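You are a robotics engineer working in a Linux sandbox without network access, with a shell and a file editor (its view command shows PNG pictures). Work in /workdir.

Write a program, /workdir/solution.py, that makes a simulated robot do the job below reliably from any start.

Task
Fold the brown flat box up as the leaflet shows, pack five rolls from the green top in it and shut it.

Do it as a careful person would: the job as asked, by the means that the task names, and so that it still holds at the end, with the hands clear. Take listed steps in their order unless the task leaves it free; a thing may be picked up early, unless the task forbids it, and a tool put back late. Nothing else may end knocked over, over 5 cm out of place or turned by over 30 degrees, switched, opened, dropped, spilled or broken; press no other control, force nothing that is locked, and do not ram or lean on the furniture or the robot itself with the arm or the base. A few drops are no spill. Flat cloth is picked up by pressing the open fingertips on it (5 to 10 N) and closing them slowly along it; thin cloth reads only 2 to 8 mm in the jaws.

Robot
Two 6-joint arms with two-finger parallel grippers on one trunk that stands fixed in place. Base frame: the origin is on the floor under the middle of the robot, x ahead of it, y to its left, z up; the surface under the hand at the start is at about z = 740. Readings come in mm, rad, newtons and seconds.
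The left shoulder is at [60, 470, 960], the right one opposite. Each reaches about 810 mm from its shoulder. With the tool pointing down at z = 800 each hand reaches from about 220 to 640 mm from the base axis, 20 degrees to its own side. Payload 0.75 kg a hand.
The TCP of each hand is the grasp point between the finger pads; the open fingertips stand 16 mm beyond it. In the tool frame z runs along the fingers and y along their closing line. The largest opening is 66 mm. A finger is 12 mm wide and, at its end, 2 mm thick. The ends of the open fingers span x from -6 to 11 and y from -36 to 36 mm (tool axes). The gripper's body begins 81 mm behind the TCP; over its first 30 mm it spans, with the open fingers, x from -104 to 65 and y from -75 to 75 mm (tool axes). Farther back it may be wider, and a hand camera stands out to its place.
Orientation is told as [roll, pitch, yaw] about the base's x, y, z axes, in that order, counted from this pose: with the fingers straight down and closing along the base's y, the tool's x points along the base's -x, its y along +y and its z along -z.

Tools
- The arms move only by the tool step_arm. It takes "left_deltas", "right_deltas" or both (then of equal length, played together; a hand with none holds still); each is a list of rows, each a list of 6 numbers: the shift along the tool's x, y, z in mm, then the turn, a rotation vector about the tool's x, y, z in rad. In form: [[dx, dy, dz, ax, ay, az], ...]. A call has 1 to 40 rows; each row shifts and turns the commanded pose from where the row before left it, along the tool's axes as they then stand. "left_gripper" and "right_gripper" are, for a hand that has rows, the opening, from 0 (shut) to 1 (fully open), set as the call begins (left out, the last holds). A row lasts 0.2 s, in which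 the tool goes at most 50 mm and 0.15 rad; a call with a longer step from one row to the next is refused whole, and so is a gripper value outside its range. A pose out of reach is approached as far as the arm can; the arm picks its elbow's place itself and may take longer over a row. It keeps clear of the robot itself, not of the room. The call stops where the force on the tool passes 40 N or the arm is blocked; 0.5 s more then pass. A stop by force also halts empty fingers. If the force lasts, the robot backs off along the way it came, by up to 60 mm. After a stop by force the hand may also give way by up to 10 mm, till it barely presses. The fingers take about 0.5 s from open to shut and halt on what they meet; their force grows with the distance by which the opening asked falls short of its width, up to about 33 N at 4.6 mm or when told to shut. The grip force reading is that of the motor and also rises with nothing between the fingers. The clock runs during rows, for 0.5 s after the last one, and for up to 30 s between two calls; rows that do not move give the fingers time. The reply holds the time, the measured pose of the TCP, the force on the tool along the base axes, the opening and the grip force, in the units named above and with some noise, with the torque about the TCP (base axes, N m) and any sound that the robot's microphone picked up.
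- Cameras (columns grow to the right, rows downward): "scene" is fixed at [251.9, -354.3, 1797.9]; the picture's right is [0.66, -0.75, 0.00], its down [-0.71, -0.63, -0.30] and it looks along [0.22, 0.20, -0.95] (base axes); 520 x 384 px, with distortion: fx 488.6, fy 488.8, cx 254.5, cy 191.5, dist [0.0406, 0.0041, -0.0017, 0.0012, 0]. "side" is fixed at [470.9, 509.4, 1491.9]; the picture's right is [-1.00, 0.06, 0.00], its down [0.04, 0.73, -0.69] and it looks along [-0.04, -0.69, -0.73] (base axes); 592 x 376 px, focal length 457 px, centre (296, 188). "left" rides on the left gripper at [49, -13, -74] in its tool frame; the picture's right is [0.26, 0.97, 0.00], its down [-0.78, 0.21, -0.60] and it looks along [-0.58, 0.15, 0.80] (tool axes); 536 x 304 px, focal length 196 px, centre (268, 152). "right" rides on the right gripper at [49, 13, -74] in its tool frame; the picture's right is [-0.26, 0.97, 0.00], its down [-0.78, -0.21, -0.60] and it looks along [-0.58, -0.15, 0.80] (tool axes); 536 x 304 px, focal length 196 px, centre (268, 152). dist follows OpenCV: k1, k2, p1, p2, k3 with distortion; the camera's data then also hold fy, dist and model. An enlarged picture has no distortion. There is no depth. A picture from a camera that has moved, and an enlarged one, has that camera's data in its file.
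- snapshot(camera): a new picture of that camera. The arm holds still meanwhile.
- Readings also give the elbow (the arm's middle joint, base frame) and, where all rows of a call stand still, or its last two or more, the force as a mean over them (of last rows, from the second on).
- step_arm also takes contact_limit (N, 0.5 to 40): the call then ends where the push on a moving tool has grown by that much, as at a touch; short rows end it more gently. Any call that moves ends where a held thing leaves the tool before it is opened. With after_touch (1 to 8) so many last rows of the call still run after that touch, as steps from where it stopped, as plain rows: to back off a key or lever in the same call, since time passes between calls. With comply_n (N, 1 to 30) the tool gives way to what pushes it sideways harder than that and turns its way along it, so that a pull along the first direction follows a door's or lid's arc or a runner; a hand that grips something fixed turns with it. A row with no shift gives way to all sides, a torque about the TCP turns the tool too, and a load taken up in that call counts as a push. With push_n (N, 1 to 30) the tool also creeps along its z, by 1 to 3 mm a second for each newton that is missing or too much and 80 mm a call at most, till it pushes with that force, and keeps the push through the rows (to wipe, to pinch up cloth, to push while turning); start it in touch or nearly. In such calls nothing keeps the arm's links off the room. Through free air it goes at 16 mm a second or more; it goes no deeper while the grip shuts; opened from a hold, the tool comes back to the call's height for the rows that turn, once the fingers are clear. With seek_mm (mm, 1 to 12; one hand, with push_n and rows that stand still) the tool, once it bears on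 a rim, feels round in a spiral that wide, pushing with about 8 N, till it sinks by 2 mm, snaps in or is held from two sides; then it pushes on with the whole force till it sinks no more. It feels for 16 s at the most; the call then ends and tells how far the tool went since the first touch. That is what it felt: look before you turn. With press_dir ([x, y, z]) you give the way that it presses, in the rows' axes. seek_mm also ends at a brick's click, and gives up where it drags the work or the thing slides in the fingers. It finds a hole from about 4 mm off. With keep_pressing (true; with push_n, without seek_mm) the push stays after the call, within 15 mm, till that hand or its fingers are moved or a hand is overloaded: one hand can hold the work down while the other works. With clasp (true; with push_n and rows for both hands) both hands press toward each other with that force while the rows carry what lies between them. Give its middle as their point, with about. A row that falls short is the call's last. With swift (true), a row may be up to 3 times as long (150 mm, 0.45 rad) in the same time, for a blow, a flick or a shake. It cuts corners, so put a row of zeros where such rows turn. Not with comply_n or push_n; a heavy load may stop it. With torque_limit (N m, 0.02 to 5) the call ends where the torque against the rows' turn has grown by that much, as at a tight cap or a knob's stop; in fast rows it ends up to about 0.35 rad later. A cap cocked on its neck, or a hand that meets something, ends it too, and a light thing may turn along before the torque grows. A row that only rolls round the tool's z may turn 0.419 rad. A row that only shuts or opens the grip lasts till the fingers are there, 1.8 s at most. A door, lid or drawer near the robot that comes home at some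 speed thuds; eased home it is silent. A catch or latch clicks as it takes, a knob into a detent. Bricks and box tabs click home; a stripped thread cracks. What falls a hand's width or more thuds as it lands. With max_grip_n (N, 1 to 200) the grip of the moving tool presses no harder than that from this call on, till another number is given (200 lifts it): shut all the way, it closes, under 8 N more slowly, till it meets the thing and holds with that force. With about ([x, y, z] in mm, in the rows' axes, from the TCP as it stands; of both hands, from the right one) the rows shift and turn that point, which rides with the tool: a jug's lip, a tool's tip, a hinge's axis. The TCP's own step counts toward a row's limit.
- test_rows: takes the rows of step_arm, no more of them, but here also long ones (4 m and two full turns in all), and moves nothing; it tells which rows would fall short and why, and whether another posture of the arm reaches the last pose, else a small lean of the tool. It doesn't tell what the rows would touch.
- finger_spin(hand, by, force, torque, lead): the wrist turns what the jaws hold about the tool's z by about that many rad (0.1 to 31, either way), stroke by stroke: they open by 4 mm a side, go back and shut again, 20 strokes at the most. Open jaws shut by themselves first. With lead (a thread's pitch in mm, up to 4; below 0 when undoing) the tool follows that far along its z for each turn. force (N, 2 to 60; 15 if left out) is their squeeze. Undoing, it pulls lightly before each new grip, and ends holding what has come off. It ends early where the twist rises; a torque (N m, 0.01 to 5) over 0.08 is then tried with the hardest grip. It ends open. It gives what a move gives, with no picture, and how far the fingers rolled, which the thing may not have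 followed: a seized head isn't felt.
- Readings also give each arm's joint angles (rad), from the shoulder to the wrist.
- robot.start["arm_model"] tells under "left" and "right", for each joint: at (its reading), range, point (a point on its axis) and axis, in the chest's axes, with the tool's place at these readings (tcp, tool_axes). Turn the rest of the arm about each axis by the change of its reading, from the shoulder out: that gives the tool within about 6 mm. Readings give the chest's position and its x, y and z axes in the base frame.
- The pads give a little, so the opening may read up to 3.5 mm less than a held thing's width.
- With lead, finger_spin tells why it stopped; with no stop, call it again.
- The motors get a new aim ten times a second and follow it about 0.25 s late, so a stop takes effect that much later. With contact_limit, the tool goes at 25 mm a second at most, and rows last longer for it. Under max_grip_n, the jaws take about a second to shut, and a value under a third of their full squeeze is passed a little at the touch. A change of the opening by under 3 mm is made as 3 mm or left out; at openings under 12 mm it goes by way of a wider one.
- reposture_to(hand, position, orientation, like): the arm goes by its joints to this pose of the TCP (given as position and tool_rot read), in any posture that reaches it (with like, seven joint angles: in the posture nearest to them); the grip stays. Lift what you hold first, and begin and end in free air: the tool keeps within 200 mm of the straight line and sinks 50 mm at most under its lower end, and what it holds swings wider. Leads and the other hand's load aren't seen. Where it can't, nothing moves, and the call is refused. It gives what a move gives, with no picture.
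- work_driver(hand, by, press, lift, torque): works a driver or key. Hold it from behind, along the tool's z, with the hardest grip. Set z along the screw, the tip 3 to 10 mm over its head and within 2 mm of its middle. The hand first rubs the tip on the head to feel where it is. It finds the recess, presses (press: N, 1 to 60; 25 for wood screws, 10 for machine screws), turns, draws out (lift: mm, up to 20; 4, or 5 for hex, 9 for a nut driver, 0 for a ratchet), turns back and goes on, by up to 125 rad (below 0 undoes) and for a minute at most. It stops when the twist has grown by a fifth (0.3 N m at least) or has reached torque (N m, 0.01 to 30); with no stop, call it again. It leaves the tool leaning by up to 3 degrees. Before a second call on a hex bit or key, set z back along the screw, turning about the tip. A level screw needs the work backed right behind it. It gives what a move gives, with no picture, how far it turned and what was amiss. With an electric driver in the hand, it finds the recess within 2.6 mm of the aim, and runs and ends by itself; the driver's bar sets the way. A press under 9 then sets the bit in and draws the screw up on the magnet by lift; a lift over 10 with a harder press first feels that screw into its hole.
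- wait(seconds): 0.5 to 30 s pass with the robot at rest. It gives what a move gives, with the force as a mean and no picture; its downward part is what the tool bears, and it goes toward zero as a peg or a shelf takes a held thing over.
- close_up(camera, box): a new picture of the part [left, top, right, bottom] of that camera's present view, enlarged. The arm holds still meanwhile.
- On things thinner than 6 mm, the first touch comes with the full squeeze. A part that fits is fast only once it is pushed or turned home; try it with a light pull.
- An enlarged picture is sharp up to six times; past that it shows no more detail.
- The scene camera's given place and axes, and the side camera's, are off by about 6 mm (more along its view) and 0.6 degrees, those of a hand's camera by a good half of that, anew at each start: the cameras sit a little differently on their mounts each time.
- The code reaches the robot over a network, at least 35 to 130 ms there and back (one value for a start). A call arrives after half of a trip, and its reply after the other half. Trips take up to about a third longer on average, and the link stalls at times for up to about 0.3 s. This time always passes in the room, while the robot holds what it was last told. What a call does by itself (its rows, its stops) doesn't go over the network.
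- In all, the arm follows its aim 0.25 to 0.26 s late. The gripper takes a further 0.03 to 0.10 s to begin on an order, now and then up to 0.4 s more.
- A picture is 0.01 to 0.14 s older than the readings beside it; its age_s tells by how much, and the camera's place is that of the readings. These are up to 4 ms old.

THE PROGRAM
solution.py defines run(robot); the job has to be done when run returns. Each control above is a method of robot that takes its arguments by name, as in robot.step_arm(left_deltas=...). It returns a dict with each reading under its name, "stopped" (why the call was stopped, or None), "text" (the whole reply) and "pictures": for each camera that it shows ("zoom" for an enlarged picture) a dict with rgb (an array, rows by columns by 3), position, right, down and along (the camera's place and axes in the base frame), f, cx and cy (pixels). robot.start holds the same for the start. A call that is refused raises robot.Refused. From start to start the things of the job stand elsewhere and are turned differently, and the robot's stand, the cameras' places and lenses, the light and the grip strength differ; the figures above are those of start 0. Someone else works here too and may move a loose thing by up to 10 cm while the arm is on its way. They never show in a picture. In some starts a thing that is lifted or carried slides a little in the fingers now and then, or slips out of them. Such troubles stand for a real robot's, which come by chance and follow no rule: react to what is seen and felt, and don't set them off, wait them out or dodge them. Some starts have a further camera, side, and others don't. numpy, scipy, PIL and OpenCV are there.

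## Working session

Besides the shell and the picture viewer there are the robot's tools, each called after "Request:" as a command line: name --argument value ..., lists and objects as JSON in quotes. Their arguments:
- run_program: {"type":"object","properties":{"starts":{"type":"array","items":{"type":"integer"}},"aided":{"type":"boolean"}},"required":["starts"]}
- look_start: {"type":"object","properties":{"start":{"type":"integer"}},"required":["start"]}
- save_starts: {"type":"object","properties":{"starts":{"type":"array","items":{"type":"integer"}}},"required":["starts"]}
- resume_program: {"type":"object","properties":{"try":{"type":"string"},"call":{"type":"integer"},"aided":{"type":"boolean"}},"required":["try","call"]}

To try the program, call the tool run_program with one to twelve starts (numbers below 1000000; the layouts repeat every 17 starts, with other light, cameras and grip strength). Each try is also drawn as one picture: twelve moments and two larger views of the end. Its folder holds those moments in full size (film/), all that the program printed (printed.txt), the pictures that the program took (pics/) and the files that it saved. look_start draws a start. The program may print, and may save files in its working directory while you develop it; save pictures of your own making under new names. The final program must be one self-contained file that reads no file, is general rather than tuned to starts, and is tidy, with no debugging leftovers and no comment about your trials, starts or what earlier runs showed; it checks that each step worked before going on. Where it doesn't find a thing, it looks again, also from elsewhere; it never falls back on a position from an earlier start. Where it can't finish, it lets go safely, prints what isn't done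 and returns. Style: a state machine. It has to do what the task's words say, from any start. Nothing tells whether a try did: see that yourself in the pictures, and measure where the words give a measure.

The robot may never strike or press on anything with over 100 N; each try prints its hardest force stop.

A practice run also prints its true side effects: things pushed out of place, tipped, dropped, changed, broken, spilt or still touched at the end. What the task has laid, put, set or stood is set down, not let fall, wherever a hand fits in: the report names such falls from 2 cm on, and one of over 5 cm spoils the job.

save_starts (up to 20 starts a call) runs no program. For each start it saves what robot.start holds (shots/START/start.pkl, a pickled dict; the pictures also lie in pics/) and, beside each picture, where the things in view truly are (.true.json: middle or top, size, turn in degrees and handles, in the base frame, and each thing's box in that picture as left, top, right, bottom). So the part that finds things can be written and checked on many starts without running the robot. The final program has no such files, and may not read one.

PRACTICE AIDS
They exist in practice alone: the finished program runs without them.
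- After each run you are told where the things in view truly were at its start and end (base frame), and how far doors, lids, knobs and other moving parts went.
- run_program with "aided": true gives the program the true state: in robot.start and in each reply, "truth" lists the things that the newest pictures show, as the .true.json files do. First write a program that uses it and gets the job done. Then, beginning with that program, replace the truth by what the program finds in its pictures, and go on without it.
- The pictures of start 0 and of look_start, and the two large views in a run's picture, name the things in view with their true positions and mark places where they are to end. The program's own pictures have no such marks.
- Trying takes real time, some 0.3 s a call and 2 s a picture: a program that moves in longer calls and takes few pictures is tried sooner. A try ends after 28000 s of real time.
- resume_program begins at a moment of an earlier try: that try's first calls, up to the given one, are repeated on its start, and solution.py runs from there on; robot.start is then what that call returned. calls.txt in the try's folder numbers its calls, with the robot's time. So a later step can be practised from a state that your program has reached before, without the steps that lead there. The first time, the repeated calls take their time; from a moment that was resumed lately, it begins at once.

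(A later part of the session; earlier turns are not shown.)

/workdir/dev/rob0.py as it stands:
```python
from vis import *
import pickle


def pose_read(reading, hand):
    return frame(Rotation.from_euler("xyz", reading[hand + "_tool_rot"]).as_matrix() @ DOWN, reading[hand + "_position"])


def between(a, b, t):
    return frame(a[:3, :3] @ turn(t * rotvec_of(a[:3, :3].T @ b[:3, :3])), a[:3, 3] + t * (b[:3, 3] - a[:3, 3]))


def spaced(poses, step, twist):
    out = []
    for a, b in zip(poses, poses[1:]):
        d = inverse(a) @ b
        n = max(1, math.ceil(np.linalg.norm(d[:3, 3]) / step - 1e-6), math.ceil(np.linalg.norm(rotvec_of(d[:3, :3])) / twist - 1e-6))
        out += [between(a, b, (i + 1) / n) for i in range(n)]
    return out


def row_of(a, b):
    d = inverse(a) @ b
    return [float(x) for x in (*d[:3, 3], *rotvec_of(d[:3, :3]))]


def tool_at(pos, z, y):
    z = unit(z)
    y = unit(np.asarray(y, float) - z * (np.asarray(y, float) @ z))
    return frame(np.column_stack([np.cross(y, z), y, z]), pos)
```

```bash
cd /workdir/dev; cat vis.py world.py
```

```text
from geo import *


class View:
    """One picture with its camera."""

    def __init__(self, picture):
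        self.rgb = np.ascontiguousarray(picture["rgb"])
        right, down = unit(picture["right"]), np.asarray(picture["down"], float)
        down = unit(down - right * (down @ right))
        self.pose = frame(np.column_stack([right, down, np.cross(right, down)]), picture["position"])
        self.f = vec(picture["f"], picture.get("fy", picture["f"]))
        self.centre = vec(picture["cx"], picture["cy"]) - 0.5
        self.dist = np.asarray(picture.get("dist", np.zeros(5)), float)
        self.size = self.rgb.shape[1::-1]
        smooth = cv2.GaussianBlur(self.rgb.astype(np.float32), (0, 0), 0.8) + 4.0
        self.light = smooth[..., 1]
        self.red = np.log(smooth[..., 0] / smooth[..., 1])
        self.blue = np.log(smooth[..., 2] / smooth[..., 1])

    def pixels(self, points):
        """Pixel places of points given in the camera's frame."""
        xy = points[..., :2] / np.maximum(points[..., 2:], 1.0)
        if self.dist.any():
            k1, k2, p1, p2, k3 = self.dist[:5]
            x, y = np.clip(xy[..., 0], -3, 3), np.clip(xy[..., 1], -3, 3)
            r2 = x * x + y * y
            g = 1 + r2 * (k1 + r2 * (k2 + r2 * k3))
            xy = np.stack([x * g + 2 * p1 * x * y + p2 * (r2 + 2 * x * x),
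                           y * g + p1 * (r2 + 2 * y * y) + 2 * p2 * x * y], -1)
        return xy * self.f + self.centre

    def project(self, points):
        return self.pixels(apply(inverse(self.pose), points))

    def on_plane(self, pixels, z):
        k = np.array([[self.f[0], 0, self.centre[0]], [0, self.f[1], self.centre[1]], [0, 0, 1]])
        xy = cv2.undistortPoints(np.asarray(pixels, float).reshape(-1, 1, 2), k, self.dist).reshape(-1, 2)
        rays = np.column_stack([xy, np.ones(len(xy))]) @ self.pose[:3, :3].T
        return self.pose[:3, 3] + rays * ((z - self.pose[2, 3]) / rays[:, 2:])

    def inside(self, pixels, margin=1.0):
        return ((pixels > margin) & (pixels < vec(*self.size) - 1 - margin)).all(-1)

    def sample(self, layer, pixels):
        p = np.asarray(pixels, np.float32)
        shape = p.shape[:-1]
        p = p.reshape(shape[0], -1, 2)
        return cv2.remap(layer, p[..., 0], p[..., 1], cv2.INTER_LINEAR, borderMode=cv2.BORDER_REPLICATE).reshape(shape)


def make_rim_points(spacing=4.0):
    """Points along each panel's edges, with the edge's direction."""
    rims = {}
    for name, (_, _, _, outline) in PANELS.items():
        corners = np.array(outline, float)
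        points, ways = [], []
        for a, b in zip(corners, np.roll(corners, -1, 0)):
            length = np.linalg.norm(b - a)
            for t in (np.arange(int(length / spacing)) + 0.5) / max(1, int(length / spacing)):
                p = a + t * (b - a)
                if name == "inner" and p[1] > 190 and 38 < abs(p[0]) < 78:
                    continue
                points.append([*p, 0.0])
                ways.append([*(b - a) / length, 0.0])
        rims[name] = np.array(points), np.array(ways)
    return rims


RIMS = make_rim_points()


def panel_corners(name, placed):
    corners = np.array(PANELS[name][3], float)
    return [apply(placed, np.column_stack([corners, np.full(len(corners), z)])) for z in (-CARD / 2, CARD / 2)]


def clipped(polygon, nearest=8.0):
    out = []
    for a, b in zip(polygon, np.roll(polygon, -1, 0)):
        if a[2] >= nearest:
            out.append(a)
        if (a[2] >= nearest) != (b[2] >= nearest):
            out.append(a + (b - a) * (nearest - a[2]) / (b[2] - a[2]))
    return np.array(out).reshape(-1, 3)


def box_mask(view, box_in_camera, angles):
    mask = np.zeros(view.size[::-1], np.uint8)
    for name, placed in panel_frames(angles).items():
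        corners = np.vstack([clipped(c) for c in panel_corners(name, box_in_camera @ placed)])
        if len(corners) >= 3:
            hull = cv2.convexHull((np.clip(view.pixels(corners), -8000, 8000) * 8).astype(np.int32))
            cv2.fillConvexPoly(mask, hull, 1, shift=3)
    return mask


def outline_matches(view, box_in_camera, angles, reach_mm):
    """Where the card meets the green top near the model's outline: (panel, point on it, pixel, normal, px per mm)."""
    mask = box_mask(view, box_in_camera, angles)
    found = []
    for name, placed in panel_frames(angles).items():
        t = box_in_camera @ placed
        points, ways = RIMS[name]
        mid = apply(t, points)
        keep = (mid[:, 2] > 25) & view.inside(view.pixels(mid), 3)
        if not keep.any():
            continue
        points, ways, mid = points[keep], ways[keep], mid[keep]
        along = view.pixels(apply(t, points + ways)) - view.pixels(mid)
        normal = np.column_stack([along[:, 1], -along[:, 0]]) / np.maximum(np.linalg.norm(along, axis=1), 1e-6)[:, None]
        scale = view.f[0] / mid[:, 2]
        for sign in (1, -1):
            n = sign * normal
            rise = ((view.pixels(apply(t, points + EZ)) - view.pixels(mid)) * n).sum(1)
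            edge = points + np.outer(np.sign(rise), EZ) * CARD / 2
            at = view.pixels(apply(t, edge))
            probes = at[:, None] + n[:, None] * (1.5 + np.outer(scale, [0.5, 2.0, 4.0]))[..., None]
            free = np.flatnonzero(view.sample(mask, probes).max(1) == 0)
            if not len(free):
                continue
            half = np.maximum(reach_mm * scale[free], 2.0) + 3.0
            steps = np.outer(half, np.linspace(-1, 1, 49))
            line = at[free, None] + n[free, None] * steps[..., None]
            red, blue = view.sample(view.red, line), view.sample(view.blue, line)
            seen = view.inside(line, 0)
            gap = np.clip(np.round(2.6 / (half / 24)), 1, 14).astype(int)
            for k, i in enumerate(free):
                g, r = gap[k], red[k]
                drop = r[:-2 * g] - r[2 * g:]
                good = (drop > 0.27) & (r[:-2 * g] > 0.06) & (r[2 * g:] < -0.1) & (blue[k, :-2 * g] < -0.17)
                good &= seen[k, :-2 * g] & seen[k, 2 * g:]
                if not good.any():
                    continue
                j = int(np.argmax(np.where(good, drop - 0.15 * np.abs(np.arange(len(drop)) + g - 24) / 24, -9)))
                part = np.clip((r[j:j + 2 * g + 1] - r[j + 2 * g]) / drop[j], 0, 1)
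                offset = steps[k, j] + (part.sum() - 0.5) * half[k] / 24
                found.append((name, edge[i], at[i] + n[i] * offset, n[i], scale[i]))
    return found


def nudge(x):
    return frame(turn(x[3:6]), x[:3])


def solve_robust(residuals, x, sigma, centre=None, scale=1.0, rounds=4):
    """Gauss-Newton with Cauchy weights and a Gaussian prior; returns the estimate, its covariance and the residuals."""
    centre = np.zeros(len(x)) if centre is None else centre
    prior = np.diag(1 / sigma ** 2)
    for _ in range(rounds):
        r = residuals(x)
        jac = np.column_stack([(residuals(x + 1e-3 * s * e) - r) / (1e-3 * s) for s, e in zip(sigma, np.eye(len(x)))])
        w = 1 / (1 + (r / scale) ** 2) / scale ** 2
        info = jac.T @ (jac * w[:, None]) + prior
        x = x - np.linalg.solve(info, jac.T @ (w * r) + prior @ (x - centre))
    return x, np.linalg.inv(info), residuals(x)


def match_residuals(view, matches):
    names = sorted({m[0] for m in matches})
    groups = [(n, np.array([i for i, m in enumerate(matches) if m[0] == n])) for n in names]
    points, pixels, normals, scales = (np.array([m[k] for m in matches]) for k in (1, 2, 3, 4))
    unit_px = np.maximum(scales, 1.5)

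    def residuals(box_in_camera, frames):
        placed = np.empty_like(points)
        for name, rows in groups:
            placed[rows] = apply(box_in_camera @ frames[name], points[rows])
        return ((view.pixels(placed) - pixels) * normals).sum(1) / unit_px
    return residuals


def fit_camera(view, box, angles, reaches=(14, 8, 4, 2, 2), sig=(10, 0.06)):
    """Camera pose (base frame) that makes the box's outline fit."""
    x = np.zeros(6)
    sigma = vec(*[sig[0]] * 3, *[sig[1]] * 3)
    frames = panel_frames(angles)
    for reach in reaches:
        m = outline_matches(view, inverse(view.pose @ nudge(x)) @ box, angles, reach)
        if len(m) < 10:
            return None
        res = match_residuals(view, m)
        x, cov, r = solve_robust(lambda y: res(inverse(view.pose @ nudge(y)) @ box, frames), x, sigma, scale=reach / 4)
    return view.pose @ nudge(x), cov, r, m


def draw(view, box_in_camera, angles, matches=(), k=2):
    im = cv2.resize(view.rgb[:, :, ::-1], None, fx=k, fy=k, interpolation=cv2.INTER_CUBIC)
    for name, placed in panel_frames(angles).items():
        for z in (CARD / 2,):
            p = apply(box_in_camera @ placed, RIMS[name][0] + EZ * z)
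            for u in (view.pixels(p[p[:, 2] > 10]) + 0.5) * k - 0.5:
                if np.abs(u).max() < 5000:
                    cv2.circle(im, (int(u[0] * 8), int(u[1] * 8)), 6, (255, 0, 0), -1, cv2.LINE_AA, 3)
    for m in matches:
        u = (m[2] + 0.5) * k - 0.5
        cv2.circle(im, (int(u[0] * 8), int(u[1] * 8)), 7, (0, 0, 255), -1, cv2.LINE_AA, 3)
    return im


TIP_X, TIP_Z = 2.6, 16.0


def finger_edges(side, width):
    """Points on the outline of one fingertip as its hand camera sees it (tool frame), with the outline's direction."""
    y = width / 2
    a, b, c = vec(-2.1, side * y, TIP_Z), vec(7.2, side * y, TIP_Z), vec(7.2, side * (y + 3.1), TIP_Z)
    from_a, from_c = vec(-0.35, side * 0.1, -1), vec(0.22, side * 0.39, -1)
    backs = np.arange(3, 30, 2.5)
    points = [a + (b - a) * t for t in (0.25, 0.4, 0.6, 0.75)] + [a + from_a * t for t in backs] + [c + from_c * t for t in backs]
    return np.array(points), np.array([EX] * 4 + [-from_a] * len(backs) + [from_c] * len(backs))


def fit_mount(view, mount, width):
    """The hand camera's true place on the tool, from where it sees the open fingertips."""
    x = np.zeros(6)
    for reach in (14, 8, 4, 2, 2):
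        into = inverse(mount @ nudge(x))
        matches = []
        for side in (1, -1):
            points, ways = finger_edges(side, width)
            at = view.pixels(apply(into, points))
            along = view.pixels(apply(into, points + ways)) - at
            normals = side * np.column_stack([along[:, 1], -along[:, 0]]) / np.linalg.norm(along, axis=1)[:, None]
            steps = np.arange(-reach - 3, reach + 3.01, 0.25)
            for p, u, n, line in zip(points, at, normals, view.sample(view.light, at[:, None] + normals[:, None] * steps[:, None])):
                dark, bright = line[:-20], line[20:]
                score = np.where((dark < 0.55 * bright) & (dark < 70), (bright - dark) / (dark + 20), 0)
                j = int(np.argmax(score))
                if score[j] > 0.6:
                    part = np.clip((bright[j] - line[j:j + 21]) / (bright[j] - dark[j]), 0, 1)
                    matches.append((p, u + n * (steps[j] + (part.sum() - 0.5) * 0.25), n))
        if len(matches) < 30:
            return None
        points, pixels, normals = (np.array(column) for column in zip(*matches))
        x, _, r = solve_robust(lambda y: ((view.pixels(apply(inverse(mount @ nudge(y)), points)) - pixels) * normals).sum(1),
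                               x, vec(2.5, 2.5, 4, 0.005, 0.005, 0.005), scale=reach / 5)
    return mount @ nudge(x) if (np.abs(r) < 0.5).sum() >= 36 else None
from rob0 import *

HINGES = [name for name in PANELS if name != "base"]
POSE = slice(0, 3)
FOLDS = slice(3, 3 + len(HINGES))
FIXED_CAMERA = {"scene": slice(17, 23), "side": slice(23, 29)}
JOINT_OFFSET = {"left": slice(29, 35), "right": slice(35, 41)}
PLAY = {"left": slice(41, 47), "right": slice(47, 53)}
MOUNT_TURN = {"left": slice(53, 56), "right": slice(56, 59)}
PLAY_SIGMA = vec(0.6, 0.6, 0.6, 0.002, 0.002, 0.002)


class World:
    """Kalman estimate of the box (place and folds), of the arms' joint offsets and of the cameras' mounts."""

    def __init__(self):
        self.x = np.zeros(59)
        sigma = np.zeros(59)
        sigma[POSE], sigma[FOLDS] = (30, 30, 0.1), 0.05
        for part in FIXED_CAMERA.values():
            sigma[part] = (6, 6, 10, 0.01, 0.01, 0.01)
        for hand in SHOULDER:
            sigma[JOINT_OFFSET[hand]] = (0.015, 0.015, 0.02, 0.04, 0.04, 0.04)
            sigma[PLAY[hand]], sigma[MOUNT_TURN[hand]] = PLAY_SIGMA, 0.005
        self.cov = np.diag(sigma ** 2)
        self.mount = {}

    def box(self, x=None):
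        return flat_frame(*(self.x if x is None else x)[POSE])

    def angles(self, x=None):
        return dict(zip(HINGES, (self.x if x is None else x)[FOLDS]))

    def angle(self, name):
        return self.x[FOLDS.start + HINGES.index(name)]

    def reset(self, index, value, sigma):
        self.x[index] = value
        self.cov[index, :] = self.cov[:, index] = 0
        self.cov[index, index] = sigma ** 2

    def expect(self, name, angle, sigma):
        self.reset(FOLDS.start + HINGES.index(name), angle, sigma)

    def loosen(self, mm, degrees):
        self.cov[POSE, POSE] += np.diag(vec(mm, mm, math.radians(degrees)) ** 2)

    def hand_moved(self, hand):
        for i, sigma in enumerate(PLAY_SIGMA):
            self.reset(PLAY[hand].start + i, 0.0, sigma)

    def tool(self, hand, q, x=None):
        x = self.x if x is None else x
        return arm_frames(hand, q + x[JOINT_OFFSET[hand]])[-1]

    def camera(self, view, x=None):
        x = self.x if x is None else x
        if view.name in FIXED_CAMERA:
            return view.given @ nudge(x[FIXED_CAMERA[view.name]])
        hand = view.name
        return (self.tool(hand, view.joints, x) @ nudge(x[PLAY[hand]])
                @ about(vec(TIP_X, 0, TIP_Z), turn(x[MOUNT_TURN[hand]])) @ self.mount[hand])

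    def box_in(self, view, x=None):
        return inverse(self.camera(view, x)) @ self.box(x)

    def update(self, view, reaches=(8, 4, 2, 1.5), noise=0.5):
        """Fits the box's outline in one picture; returns the matches that agree."""
        parts = [POSE, FOLDS] + ([FIXED_CAMERA[view.name]] if view.name in FIXED_CAMERA else
                                 [JOINT_OFFSET[view.name], PLAY[view.name], MOUNT_TURN[view.name]])
        index = np.concatenate([np.arange(p.start, p.stop) for p in parts])
        steps = np.sqrt(np.diag(self.cov)) * 1e-3
        prior = np.linalg.inv(self.cov)
        x = self.x.copy()
        for reach in reaches:
            matches = outline_matches(view, self.box_in(view, x), self.angles(x), reach)
            if len(matches) < 12:
                return []
            misfit = match_residuals(view, matches)
            frames, placed = panel_frames(self.angles(x)), self.box_in(view, x)
            r0 = misfit(placed, frames)
            jac = np.zeros((len(r0), len(x)))
            for i in index:
                y = x.copy()
                y[i] += steps[i]
                is_fold = FOLDS.start <= i < FOLDS.stop
                moved = misfit(placed, panel_frames(self.angles(y))) if is_fold else misfit(self.box_in(view, y), frames)
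                jac[:, i] = (moved - r0) / steps[i]
            x0, scale = x.copy(), max(reach / 4, 0.4)
            for _ in range(4):
                r = r0 + jac @ (x - x0)
                w = 1 / (1 + (r / scale) ** 2) / max(scale, noise) ** 2
                info = jac.T @ (jac * w[:, None]) + prior
                x = x - np.linalg.solve(info, jac.T @ (w * r) + prior @ (x - self.x))
        self.x, self.cov = x, np.linalg.inv(info)
        self.cov = (self.cov + self.cov.T) / 2
        view.pose = self.camera(view)
        return [m for m, e in zip(matches, r) if abs(e) < 0.7]
```

```bash
cd /workdir/dev; cat fold0.py fold1.py ear.py
```

```text
from dbg import *
FLAP={'near side':(53.2,0),'far side':(53.2,0),'near wing':(44.7,-227),'far wing':(44.7,-227),'tuck':(45.1,0),'inner':(50.5,0)}
def hinge_frame(name,angles,along=0.0):
    """Origin on the crease; x outward in the parent's plane, z the parent's inner normal."""
    parent,point,axis,_=PANELS[name]
    a=vec(*axis,0)
    return panel_frames(angles)[parent]@frame(np.column_stack([np.cross(EZ,a),-a,EZ]),vec(*point,0)+np.abs(a)*along)
def jaws(H,inner,alpha,w,s,lean=0.0):
    R=turn_deg(-EY,alpha)@turn_deg(EX,lean)@np.column_stack([s*EY,s*EX,-EZ])
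    return H@frame(R,np.array(inner,float)-R@vec(TIP_X,-s*w/2,TIP_Z))
def tell(rig,label,H,s,name,hand=None):
    hand=hand or h; a=rig.arms[hand]; T=inverse(H)@a.pose
    tips=[apply(T,[TIP_X,k*s*a.width/2,TIP_Z]) for k in (-1,1)]
    e=T[:3,1]*s; F=H[:3,:3].T@a.force
    tr=truth(rig.reply); b=tr.get('box')
    snd=[l for l in rig.reply['text'].split('\n') if ':' not in l or 'sound' in l or 'heard' in l]
    print(f"{label}: in {tips[0][0]:.0f},{tips[0][2]:.1f} out {tips[1][0]:.0f},{tips[1][2]:.0f} a{np.degrees(np.arctan2(e[2],e[0])):.0f} w{a.width:.1f} g{rig.reply[hand+'_grasp_force']:.0f} F{F[0]:.0f},{F[2]:.0f} th={tr.get(name)}",
          f'box {b[0]:.0f} {b[1]:.0f} {b[3]:.0f}'+(f' UP {b[2]:.0f} {b[4]}' if b[2]>742 or b[4]>1 else '') if b else '', *snd)
def sync(rig,cam='scene'):
    """take hinge angles from the truth"""
    W=rig.world
    for k,v in truth(rig.reply).items():
        if k in HINGES: W.expect(k,v,0.5)
def best_sign(A,H):
    def cost(s):
        q=A.joints(jaws(H,(0,0,20),0,66,s))
        return 99 if q is None else abs(q[5])
    return min((1,-1),key=cost)
h='right'
def use(hand):
    global h; h=hand
def relook(rig):
    W=rig.world; v=rig.look(h); sync(rig); b=truth(rig.reply).get('box')
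    if b:
        for i,(val,sg) in enumerate(((b[0],0.7),(b[1],0.7),(np.radians(b[3]),0.008))): W.reset(i,val,sg)
    else: W.loosen(5,1.5)
    return len(W.update(v,(6,4,2,1.5)))
def place(rig,name):
    return rig.world.box()@hinge_frame(name,{},FLAP[name][1])
def drag(rig,goal,P=10,v=-40):
    A=rig.arms[h]; W=rig.world; B=W.box()
    def T(B,z): return B@frame(DOWN,(TIP_X,v,z+TIP_Z))
    rig.move(h,T(B,70),66,max_grip_n=200); relook(rig); B=W.box()
    rig.move(h,T(B,10),step=20)
    rig.send(h,A.commands([T(B,2)],4,0.1)+A.commands([T(B,1)],0.5,0.1,P)+A.commands([T(goal,1)],15,0.05,P)+A.commands([T(goal,5)],2,0.1)+A.commands([T(goal,80)],30,0.1))
    relook(rig); print('dragged',W.x[:2],np.degrees(W.x[2]),'goal',goal[:2,3],np.degrees(yaw_of(goal)))
from fold0 import *
FLAP['far side']=(53.2,45)
FLAP['far wing']=(44.7,-245)
def sin(a): return math.sin(math.radians(a))
def cos(a): return math.cos(math.radians(a))
ZP=-0.5
TOP=34
def goto_station(rig,goal,tol=12,v=-40):
    W=rig.world
    for k in range(4):
        if np.linalg.norm(W.box()[:2,3]-goal[:2,3])<tol and abs(yaw_of(W.box())-yaw_of(goal))<0.06: return
        drag(rig,goal,v=v)
def hover(rig,name,pose_of,w,top):
    A=rig.arms[h]; H=place(rig,name); s=best_sign(A,H)
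    goal=pose_of(H,s,top)
    if np.linalg.norm(A.pose[:2,3]-goal[:2,3])>70 or A.pose[:3,1]@goal[:3,1]<0.8:
        up=A.pose.copy(); up[2,3]=max(up[2,3],850)
        rig.move(h,[up,pose_of(H,s,95)],w,max_grip_n=200)
    rig.move(h,goal,w,max_grip_n=200)
    relook(rig); H=place(rig,name)
    return H,s
def pin_force(H):
    out=unit(H[:2,3]-SHOULDER[h][:2])@H[:2,0]
    return np.interp(out,(-0.7,0,0.7),(10,13,17))
def land(rig,name,d,w,P,tilt,top,at):
    A=rig.arms[h]
    H,s=hover(rig,name,lambda H,s,z:jaws(H,(-d,0,z),tilt,w,s),w,top)
    rig.move(h,jaws(H,(-d,0,top),tilt,w,s),settle=1)
    rig.move(h,jaws(H,(-d,0,5),tilt,w,s),step=15,settle=2,tolerance=0.8)
    rig.send(h,A.commands([jaws(H,(-d,0,ZP+0.5),tilt,w,s)],4,0.1)+A.commands([jaws(H,(-d,0,ZP),tilt,w,s)],0.3,0.1,P,-s*w*at)); tell(rig,'down',H,s,name)
    return H,s
def span(L,d,th,a):
    over=L*sin(th-a)-d*sin(a)-1.35*cos(a)
    return (L*cos(th)+d)*cos(a)+(L*sin(th)-1.35)*sin(a)+1.35*sin(th-a)-0.087*over, over
def resync(rig):
    A=rig.arms[h]; r=rig.reply
    rig.reply=rig.robot.reposture_to(hand=h,position=list(r[h+'_position']),orientation=list(r[h+'_tool_rot']))
    A.sent=pose_read(r,h); A.read(rig.reply); A.aim=A.q.copy(); A.lag=A.q-joints_for(h,A.sent,A.q); A.press=0
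def pushing(pose,n):
    return dict(push_n=n,press_dir=[float(x) for x in -pose[2,:3]],keep_pressing=True)
PUSH=11
def inner_tip(rig,H,s):
    A=rig.arms[h]
    return apply(inverse(H)@A.pose,[TIP_X,-s*A.width/2,TIP_Z])
def leave(rig,H,s,name,d,back,top):
    A=rig.arms[h]; w=A.width
    rig.move(h,jaws(H,(-d,0,ZP),back,w,s),twist=0.09,step=9,press=6,at=-s*w/2); tell(rig,'back',H,s,name)
    rig.send(h,A.commands([jaws(H,(-d,0,ZP),min(back,5),66,s)],25,0.14,2,-s*33)+A.commands([jaws(H,(-d,0,5),4,66,s)],5,0.1)
             +A.commands([jaws(H,(-d,0,top),4,66,s)],25,0.1),66,max_grip_n=200)
    tell(rig,'up',H,s,name); sync(rig); t=rig.reply['t']; print('  miss',A.pose[:3,3]-rig.world.tool(h,A.aim)[:3,3]); resync(rig); print('  resync',rig.reply['t']-t)
def lever(rig,name):
    W=rig.world; A=rig.arms[h]; L=FLAP[name][0]; th=max(W.angle(name),0)+(name=='inner')*W.angle('rim')
    top=max(L*sin(th)+14,30)
    d=min(61-span(L,0,th,0)[0],18 if th>8 else 12)
    w=min(span(L,d,th,0)[0]+5,66)
    print('LEVER',name,round(th),round(d))
    H,s=land(rig,name,d,w,14,-2.4 if th<6 else -1.5,top,0.25 if th<6 else 0.45)
    rig.grip(h,w-22,rows=1,max_grip_n=7); tell(rig,'grip',H,s,name)
    w0=A.width; d=-inner_tip(rig,H,s)[0]; P=pin_force(H); a=0
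    if rig.reply[h+'_grasp_force']>2:
        a=20
        rig.send(h,A.commands([jaws(H,(-d,0,ZP),6,w0,s)],5,0.025,P,-s*w0/2)+A.commands([jaws(H,(-d,0,ZP),16,w0-1-th/8,s)],5,0.03,P,-s*w0/2),**pushing(jaws(H,(0,0,0),7,w0,s),PUSH)); tell(rig,'half',H,s,name)
        if A.width>w0-13:
            rig.move(h,jaws(H,(-d,0,ZP),TOP,w0-2-th/4,s),step=5,twist=0.035,press=P,at=-s*w0/2,**pushing(jaws(H,(0,0,0),25,w0,s),PUSH)); tell(rig,'rolled',H,s,name)
        else: a=8
    leave(rig,H,s,name,d,a,L+12)
def squeeze(rig,name,last=118):
    W=rig.world; A=rig.arms[h]; L=FLAP[name][0]; th=W.angle(name)
    d=min(60.5-span(L,0,th,0)[0],L-12)
    print('SQUEEZE',name,round(th),round(d))
    w=min(span(L,d,th,0)[0]+6,66)
    H,s=land(rig,name,d,w,13,2,L*sin(th)+14,0.5); P=pin_force(H)
    over=span(L,d,th,0)[1]
    path=[(a,min(last,a+math.degrees(math.asin(min((over+d*sin(a)+1.35*cos(a))/L,1))))) for a in (4,14,24,TOP)]
    path+=[(TOP,t) for t in np.linspace(path[-1][1],last,math.ceil((last-path[-1][1])/16)+1)[1:]]
    for a,t in path:
        w=span(L,d,t,a)[0]
        p=jaws(H,(-d,0,ZP),a,w,s)
        rig.move(h,p,w,twist=0.04,step=5,press=P+(t>90)*3,at=-s*w/2,max_grip_n=20,**pushing(between(A.pose,p,0.5),PUSH+(t>80)*4)); tell(rig,f'a{a} t{t:.0f} w{w:.0f}',H,s,name)
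    leave(rig,H,s,name,d,6,L+12)
def astride(H,r,t,a,w,s,lean=0):
    """the middle between the fingertips on the flap, r from the crease"""
    mid=vec(r*cos(t),0,r*sin(t)+ZP-0.8)
    return jaws(H,mid-w/2*vec(cos(a),0,sin(a)),a,w,s,lean)
def best_lean(A,H,s):
    return max((0,10,-10),key=lambda l:min(min(abs(A.joints(jaws(H,(-20,0,30),a,2,s,l))[4]) for a in (25,32,39,46,52)),0.4)-abs(l)*1e-3)
def crease(rig,name,end=167,force=15):
    W=rig.world; A=rig.arms[h]; L=FLAP[name][0]; th=W.angle(name)
    r=L-13; a0=max(th-90,-12); H=place(rig,name); lean=best_lean(A,H,best_sign(A,H))
    print('CREASE',name,round(th),lean)
    w=np.interp(th,(40,75),(44,26))
    H,s=hover(rig,name,lambda H,s,z:shift(0,0,z-L)@astride(H,L,th,a0,w,s,lean),w,L+18)
    rig.move(h,[shift(0,0,14)@astride(H,L-6,th,a0,w,s,lean),astride(H,r-2,th,a0,w,s,lean)],step=12,settle=1); tell(rig,'astride',H,s,name)
    rig.move(h,[astride(H,r-2,th+(a0+90-th)*k,a0,2,s,lean) for k in (0,0.5,1)],0,step=12,free=False); tell(rig,'grip',H,s,name)
    top=141 if L>50 else 138
    rig.move(h,[astride(H,r,t,t-90,2,s,lean) for t in np.linspace(a0+95,top,14)],free=False,press=2); tell(rig,f'top',H,s,name)
    def on(t,a,w):
        p=vec(r*cos(t)+1.0*sin(t),0,r*sin(t)-1.0*cos(t)+ZP-0.8)
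        return jaws(H,p-w*vec(cos(a),0,sin(a)),a,w,s,lean*a/50)
    rig.move(h,on(top,top-92,12),12,free=False,press=7,at=s*6); tell(rig,f'open',H,s,name)
    rig.move(h,on(top+3,32,22),22,twist=0.06,free=False,press=10,at=s*11); tell(rig,f'open',H,s,name)
    for t in np.linspace(top+3,end,4 if end>155 else 2)[1:]:
        a=math.degrees(math.asin((r*sin(t)-3)/22))*0.5 if t>155 else 18
        rig.move(h,on(t,a,22),step=5,twist=0.07,press=np.interp(t,(top,end),(10,force)),at=s*11); tell(rig,f'flat{t:.0f}',H,s,name)
    rig.move(h,[on(t,10,22) for t in (140,120,100)]+[shift(0,0,30)@on(88,5,22)],step=8,free=False); tell(rig,'up',H,s,name); sync(rig)
def edge_pose(H,L,t,a,g,w,s,lean=0):
    """the outer pad on the flap's edge, g from its tip"""
    tip=vec(L*cos(t)+1.35*sin(t)+g*sin(a),0,L*sin(t)-1.35*cos(t)-g*cos(a)+ZP-0.8)
    return jaws(H,tip-w*vec(cos(a),0,sin(a)),a,w,s,lean)
def scoop(rig,name,top=125,a0=-12):
    W=rig.world; A=rig.arms[h]; L=FLAP[name][0]; th=W.angle(name)
    H=place(rig,name); lean=0
    g=min(L*sin(th)-2.5,24)
    need=lambda t:(g*math.tan(math.radians(90+a0-t))+2.7/max(sin(t-a0),0.3))
    w=min(need(th)+14,66)
    print('SCOOP',name,round(th),round(g),round(w))
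    H,s=hover(rig,name,lambda H,s,z:shift(0,0,z)@H@shift(6,0,0)@inverse(H)@edge_pose(H,L,th,a0,g,w,s),w,g+18)
    out=H@shift(6,0,0)@inverse(H)
    rig.move(h,[shift(0,0,g)@out@edge_pose(H,L,th,a0,g,w,s),out@edge_pose(H,L,th,a0,g,w,s)],step=12,settle=1); tell(rig,'astride',H,s,name)
    for t in np.linspace(th,90+a0,4):
        w=need(t)
        rig.move(h,edge_pose(H,L,t,a0,g,w,s),w-3 if t<89+a0 else 0,step=12,free=False); tell(rig,f't{t:.0f} w{w:.0f}',H,s,name)
    w=A.width
    rig.move(h,[edge_pose(H,L,t,t-90,g,w,s) for t in np.linspace(90+a0,top,10)],free=False,press=2); tell(rig,f'top',H,s,name)
    rest=0.59*(top-15)
    rig.move(h,[edge_pose(H,L,t,t-90,g,w,s) for t in np.linspace(top,max(rest+8,90+a0),6)],free=False); tell(rig,f'back',H,s,name)
    rig.grip(h,40,rows=1); rig.move(h,shift(0,0,40)@A.pose); tell(rig,'up',H,s,name); sync(rig)
def fold(rig,name,target=85,**kw):
    for k in range(8):
        th=rig.world.angle(name)
        if th>target: break
        if th<24: lever(rig,name)
        elif th<43: squeeze(rig,name)
        else: crease(rig,name,**kw)
from fold1 import *
def face_points(name,z,step=2.0):
    c=np.array(PANELS[name][3],np.float32)
    lo,hi=c.min(0),c.max(0)
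    g=np.array([(u,v) for u in np.linspace(lo[0],hi[0],int((hi[0]-lo[0])/step)+1) for v in np.linspace(lo[1],hi[1],int((hi[1]-lo[1])/step)+1)])
    g=g[[cv2.pointPolygonTest(c,(float(u),float(v)),True)>-0.01 for u,v in g]]
    return np.column_stack([g,np.full(len(g),z)])
def gap_for(points,pose,s):
    """opening at which the outer finger meets the points; pose is that of shut jaws on the pin"""
    p=apply(inverse(pose),points); t=TIP_Z-p[:,2]
    ok=(t>0)&(p[:,0]>-2.1-0.35*t)&(p[:,0]<7.2+0.22*t)
    return (s*p[ok,1]-0.087*t[ok]).max() if ok.any() else 0.0
def corner(name):
    s=1 if 'far' in name else -1; e=1 if 'front' in name else -1
    return vec(s*106.5,e*78.2,CARD/2),e*EY,-s*EX
def ear_stage(rig,name,psi,rho,P=12,roll=5,lean=0,wend=3):
    W=rig.world; A=rig.arms[h]; th0=W.angle(name); O,X,Y=corner(name)
    way=lambda g:cos(g)*X+sin(g)*Y
    pin=O+rho*way(psi)
    face=face_points(name,-CARD/2)
    def ear(t): return panel_frames({**W.angles(),name:t})[name]
    def pose(g,w,s,z=ZP,a=roll):
        c=way(g); H=frame(np.column_stack([c,np.cross(EZ,c),EZ]),pin)
        k=np.sign(np.cross(c,EZ)@way(psi))
        return jaws(H,(0,0,z),a,w,s,k*lean)
    def tip_on_ear(g):
        top=apply(ear(th0),vec(np.sign(O[0])*157.7,O[1],0))
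        p=apply(inverse(ear(th0)),vec(*(pin+64*way(g))[:2],top[2]))
        return abs(p[1])-78.2 if p[1]*O[1]>0 else -99,-p[2]
    g0=max(g for g in range(-120,90) if tip_on_ear(g)[1]>11 and 5<tip_on_ear(g)[0]<45)
    B=W.box()
    s=min((1,-1),key=lambda s:max(abs(A.joints(B@pose(g,30,s))[5]) for g in (g0,psi-90)))
    print('EAR',name,round(th0),'g0',g0,np.round(tip_on_ear(g0)))
    up=A.pose.copy(); up[2,3]=max(up[2,3],840)
    rig.move(h,[up,B@pose(g0,64,s,85,2),B@pose(g0,64,s,66,2)],64,max_grip_n=200); relook(rig); B=W.box()
    rig.move(h,B@pose(g0,64,s,60,2),settle=1)
    rig.send(h,A.commands([B@pose(g0,64,s,4,3)],15,0.1)+A.commands([B@pose(g0,64,s,ZP+0.5,3)],3,0.1)+A.commands([B@pose(g0,64,s,ZP,3)],0.3,0.1,P,-s*32))
    tell(rig,'down',B@pose(g0,0,s,0,0)@frame(np.column_stack([s*EY,s*EX,-EZ]),(TIP_X,0,TIP_Z)),s,name)
    def step(t,extra=0):
        g=min((t+psi)/2-90,g0+(t-th0)*1.0)
        w=max(gap_for(apply(ear(t),face),pose(g,0,s),s)+extra,wend)
        w=min(w,64)
        rig.move(h,B@pose(g,w,s),w,step=4,twist=0.11,press=P,at=-s*w/2,max_grip_n=20)
        tell(rig,f't{t:.0f} g{g:.0f} w{w:.0f}',B@pose(g,0,s,0,0)@frame(np.column_stack([s*EY,s*EX,-EZ]),(TIP_X,0,TIP_Z)),s,name)
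        return g,w
    for t in np.linspace(th0,psi,5)[1:]: step(t)
    rest=0.59*(psi-15)
    step(psi-22)
    if psi>120: step(psi-45)
    g,w=step(rest,3)
    rig.move(h,[B@pose(g,w,s,3),B@pose(g,w,s,70)],step=20,free=False); sync(rig); say(rig,'up')

def ear_squeeze(rig,name,r=34,depth=36):
    W=rig.world; A=rig.arms[h]; th0=W.angle(name); O,X,Y=corner(name); side=name.split()[0]+' side'
    a=W.angle(side); up=cos(a)*-Y+sin(a)*EZ; Yn=sin(a)*Y+cos(a)*EZ
    way=lambda g:cos(g)*X+sin(g)*Yn
    def pose(t,s,z=53-depth):
        half=(180-t)/2; mid=O+r*cos(half)*way(180-half)+z*up; c=way(90-half)
        R=np.column_stack([np.cross(s*c,-up),s*c,-up])
        return frame(R,mid-R@vec(TIP_X,0,TIP_Z))
    B=W.box()
    s=min((1,-1),key=lambda s:max(abs(A.joints(B@pose(t,s))[5]) for t in (th0,180)))
    print('EARSQ',name,round(th0))
    top=A.pose.copy(); top[2,3]=max(top[2,3],840)
    r0=r; r=min(r,25/sin((180-th0)/2)-12*0.8)
    rig.move(h,[top,B@pose(th0,s,85),B@pose(th0,s,66)],66,max_grip_n=200); relook(rig); B=W.box()
    rig.move(h,B@pose(th0,s,62),settle=1)
    rig.move(h,B@pose(th0,s),step=12,settle=1); say(rig,'down')
    for t in np.linspace(th0,180,6):
        w=2*(r+10)*sin((180-t)/2)
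        rig.move(h,B@pose(t,s),w,step=6,free=False,max_grip_n=20); say(rig,f't{t:.0f} w{w:.0f}')
    rig.move(h,B@pose(100,s),66,free=False); say(rig,'open')
    rig.move(h,B@pose(100,s,75),free=False); say(rig,'up'); sync(rig)
```

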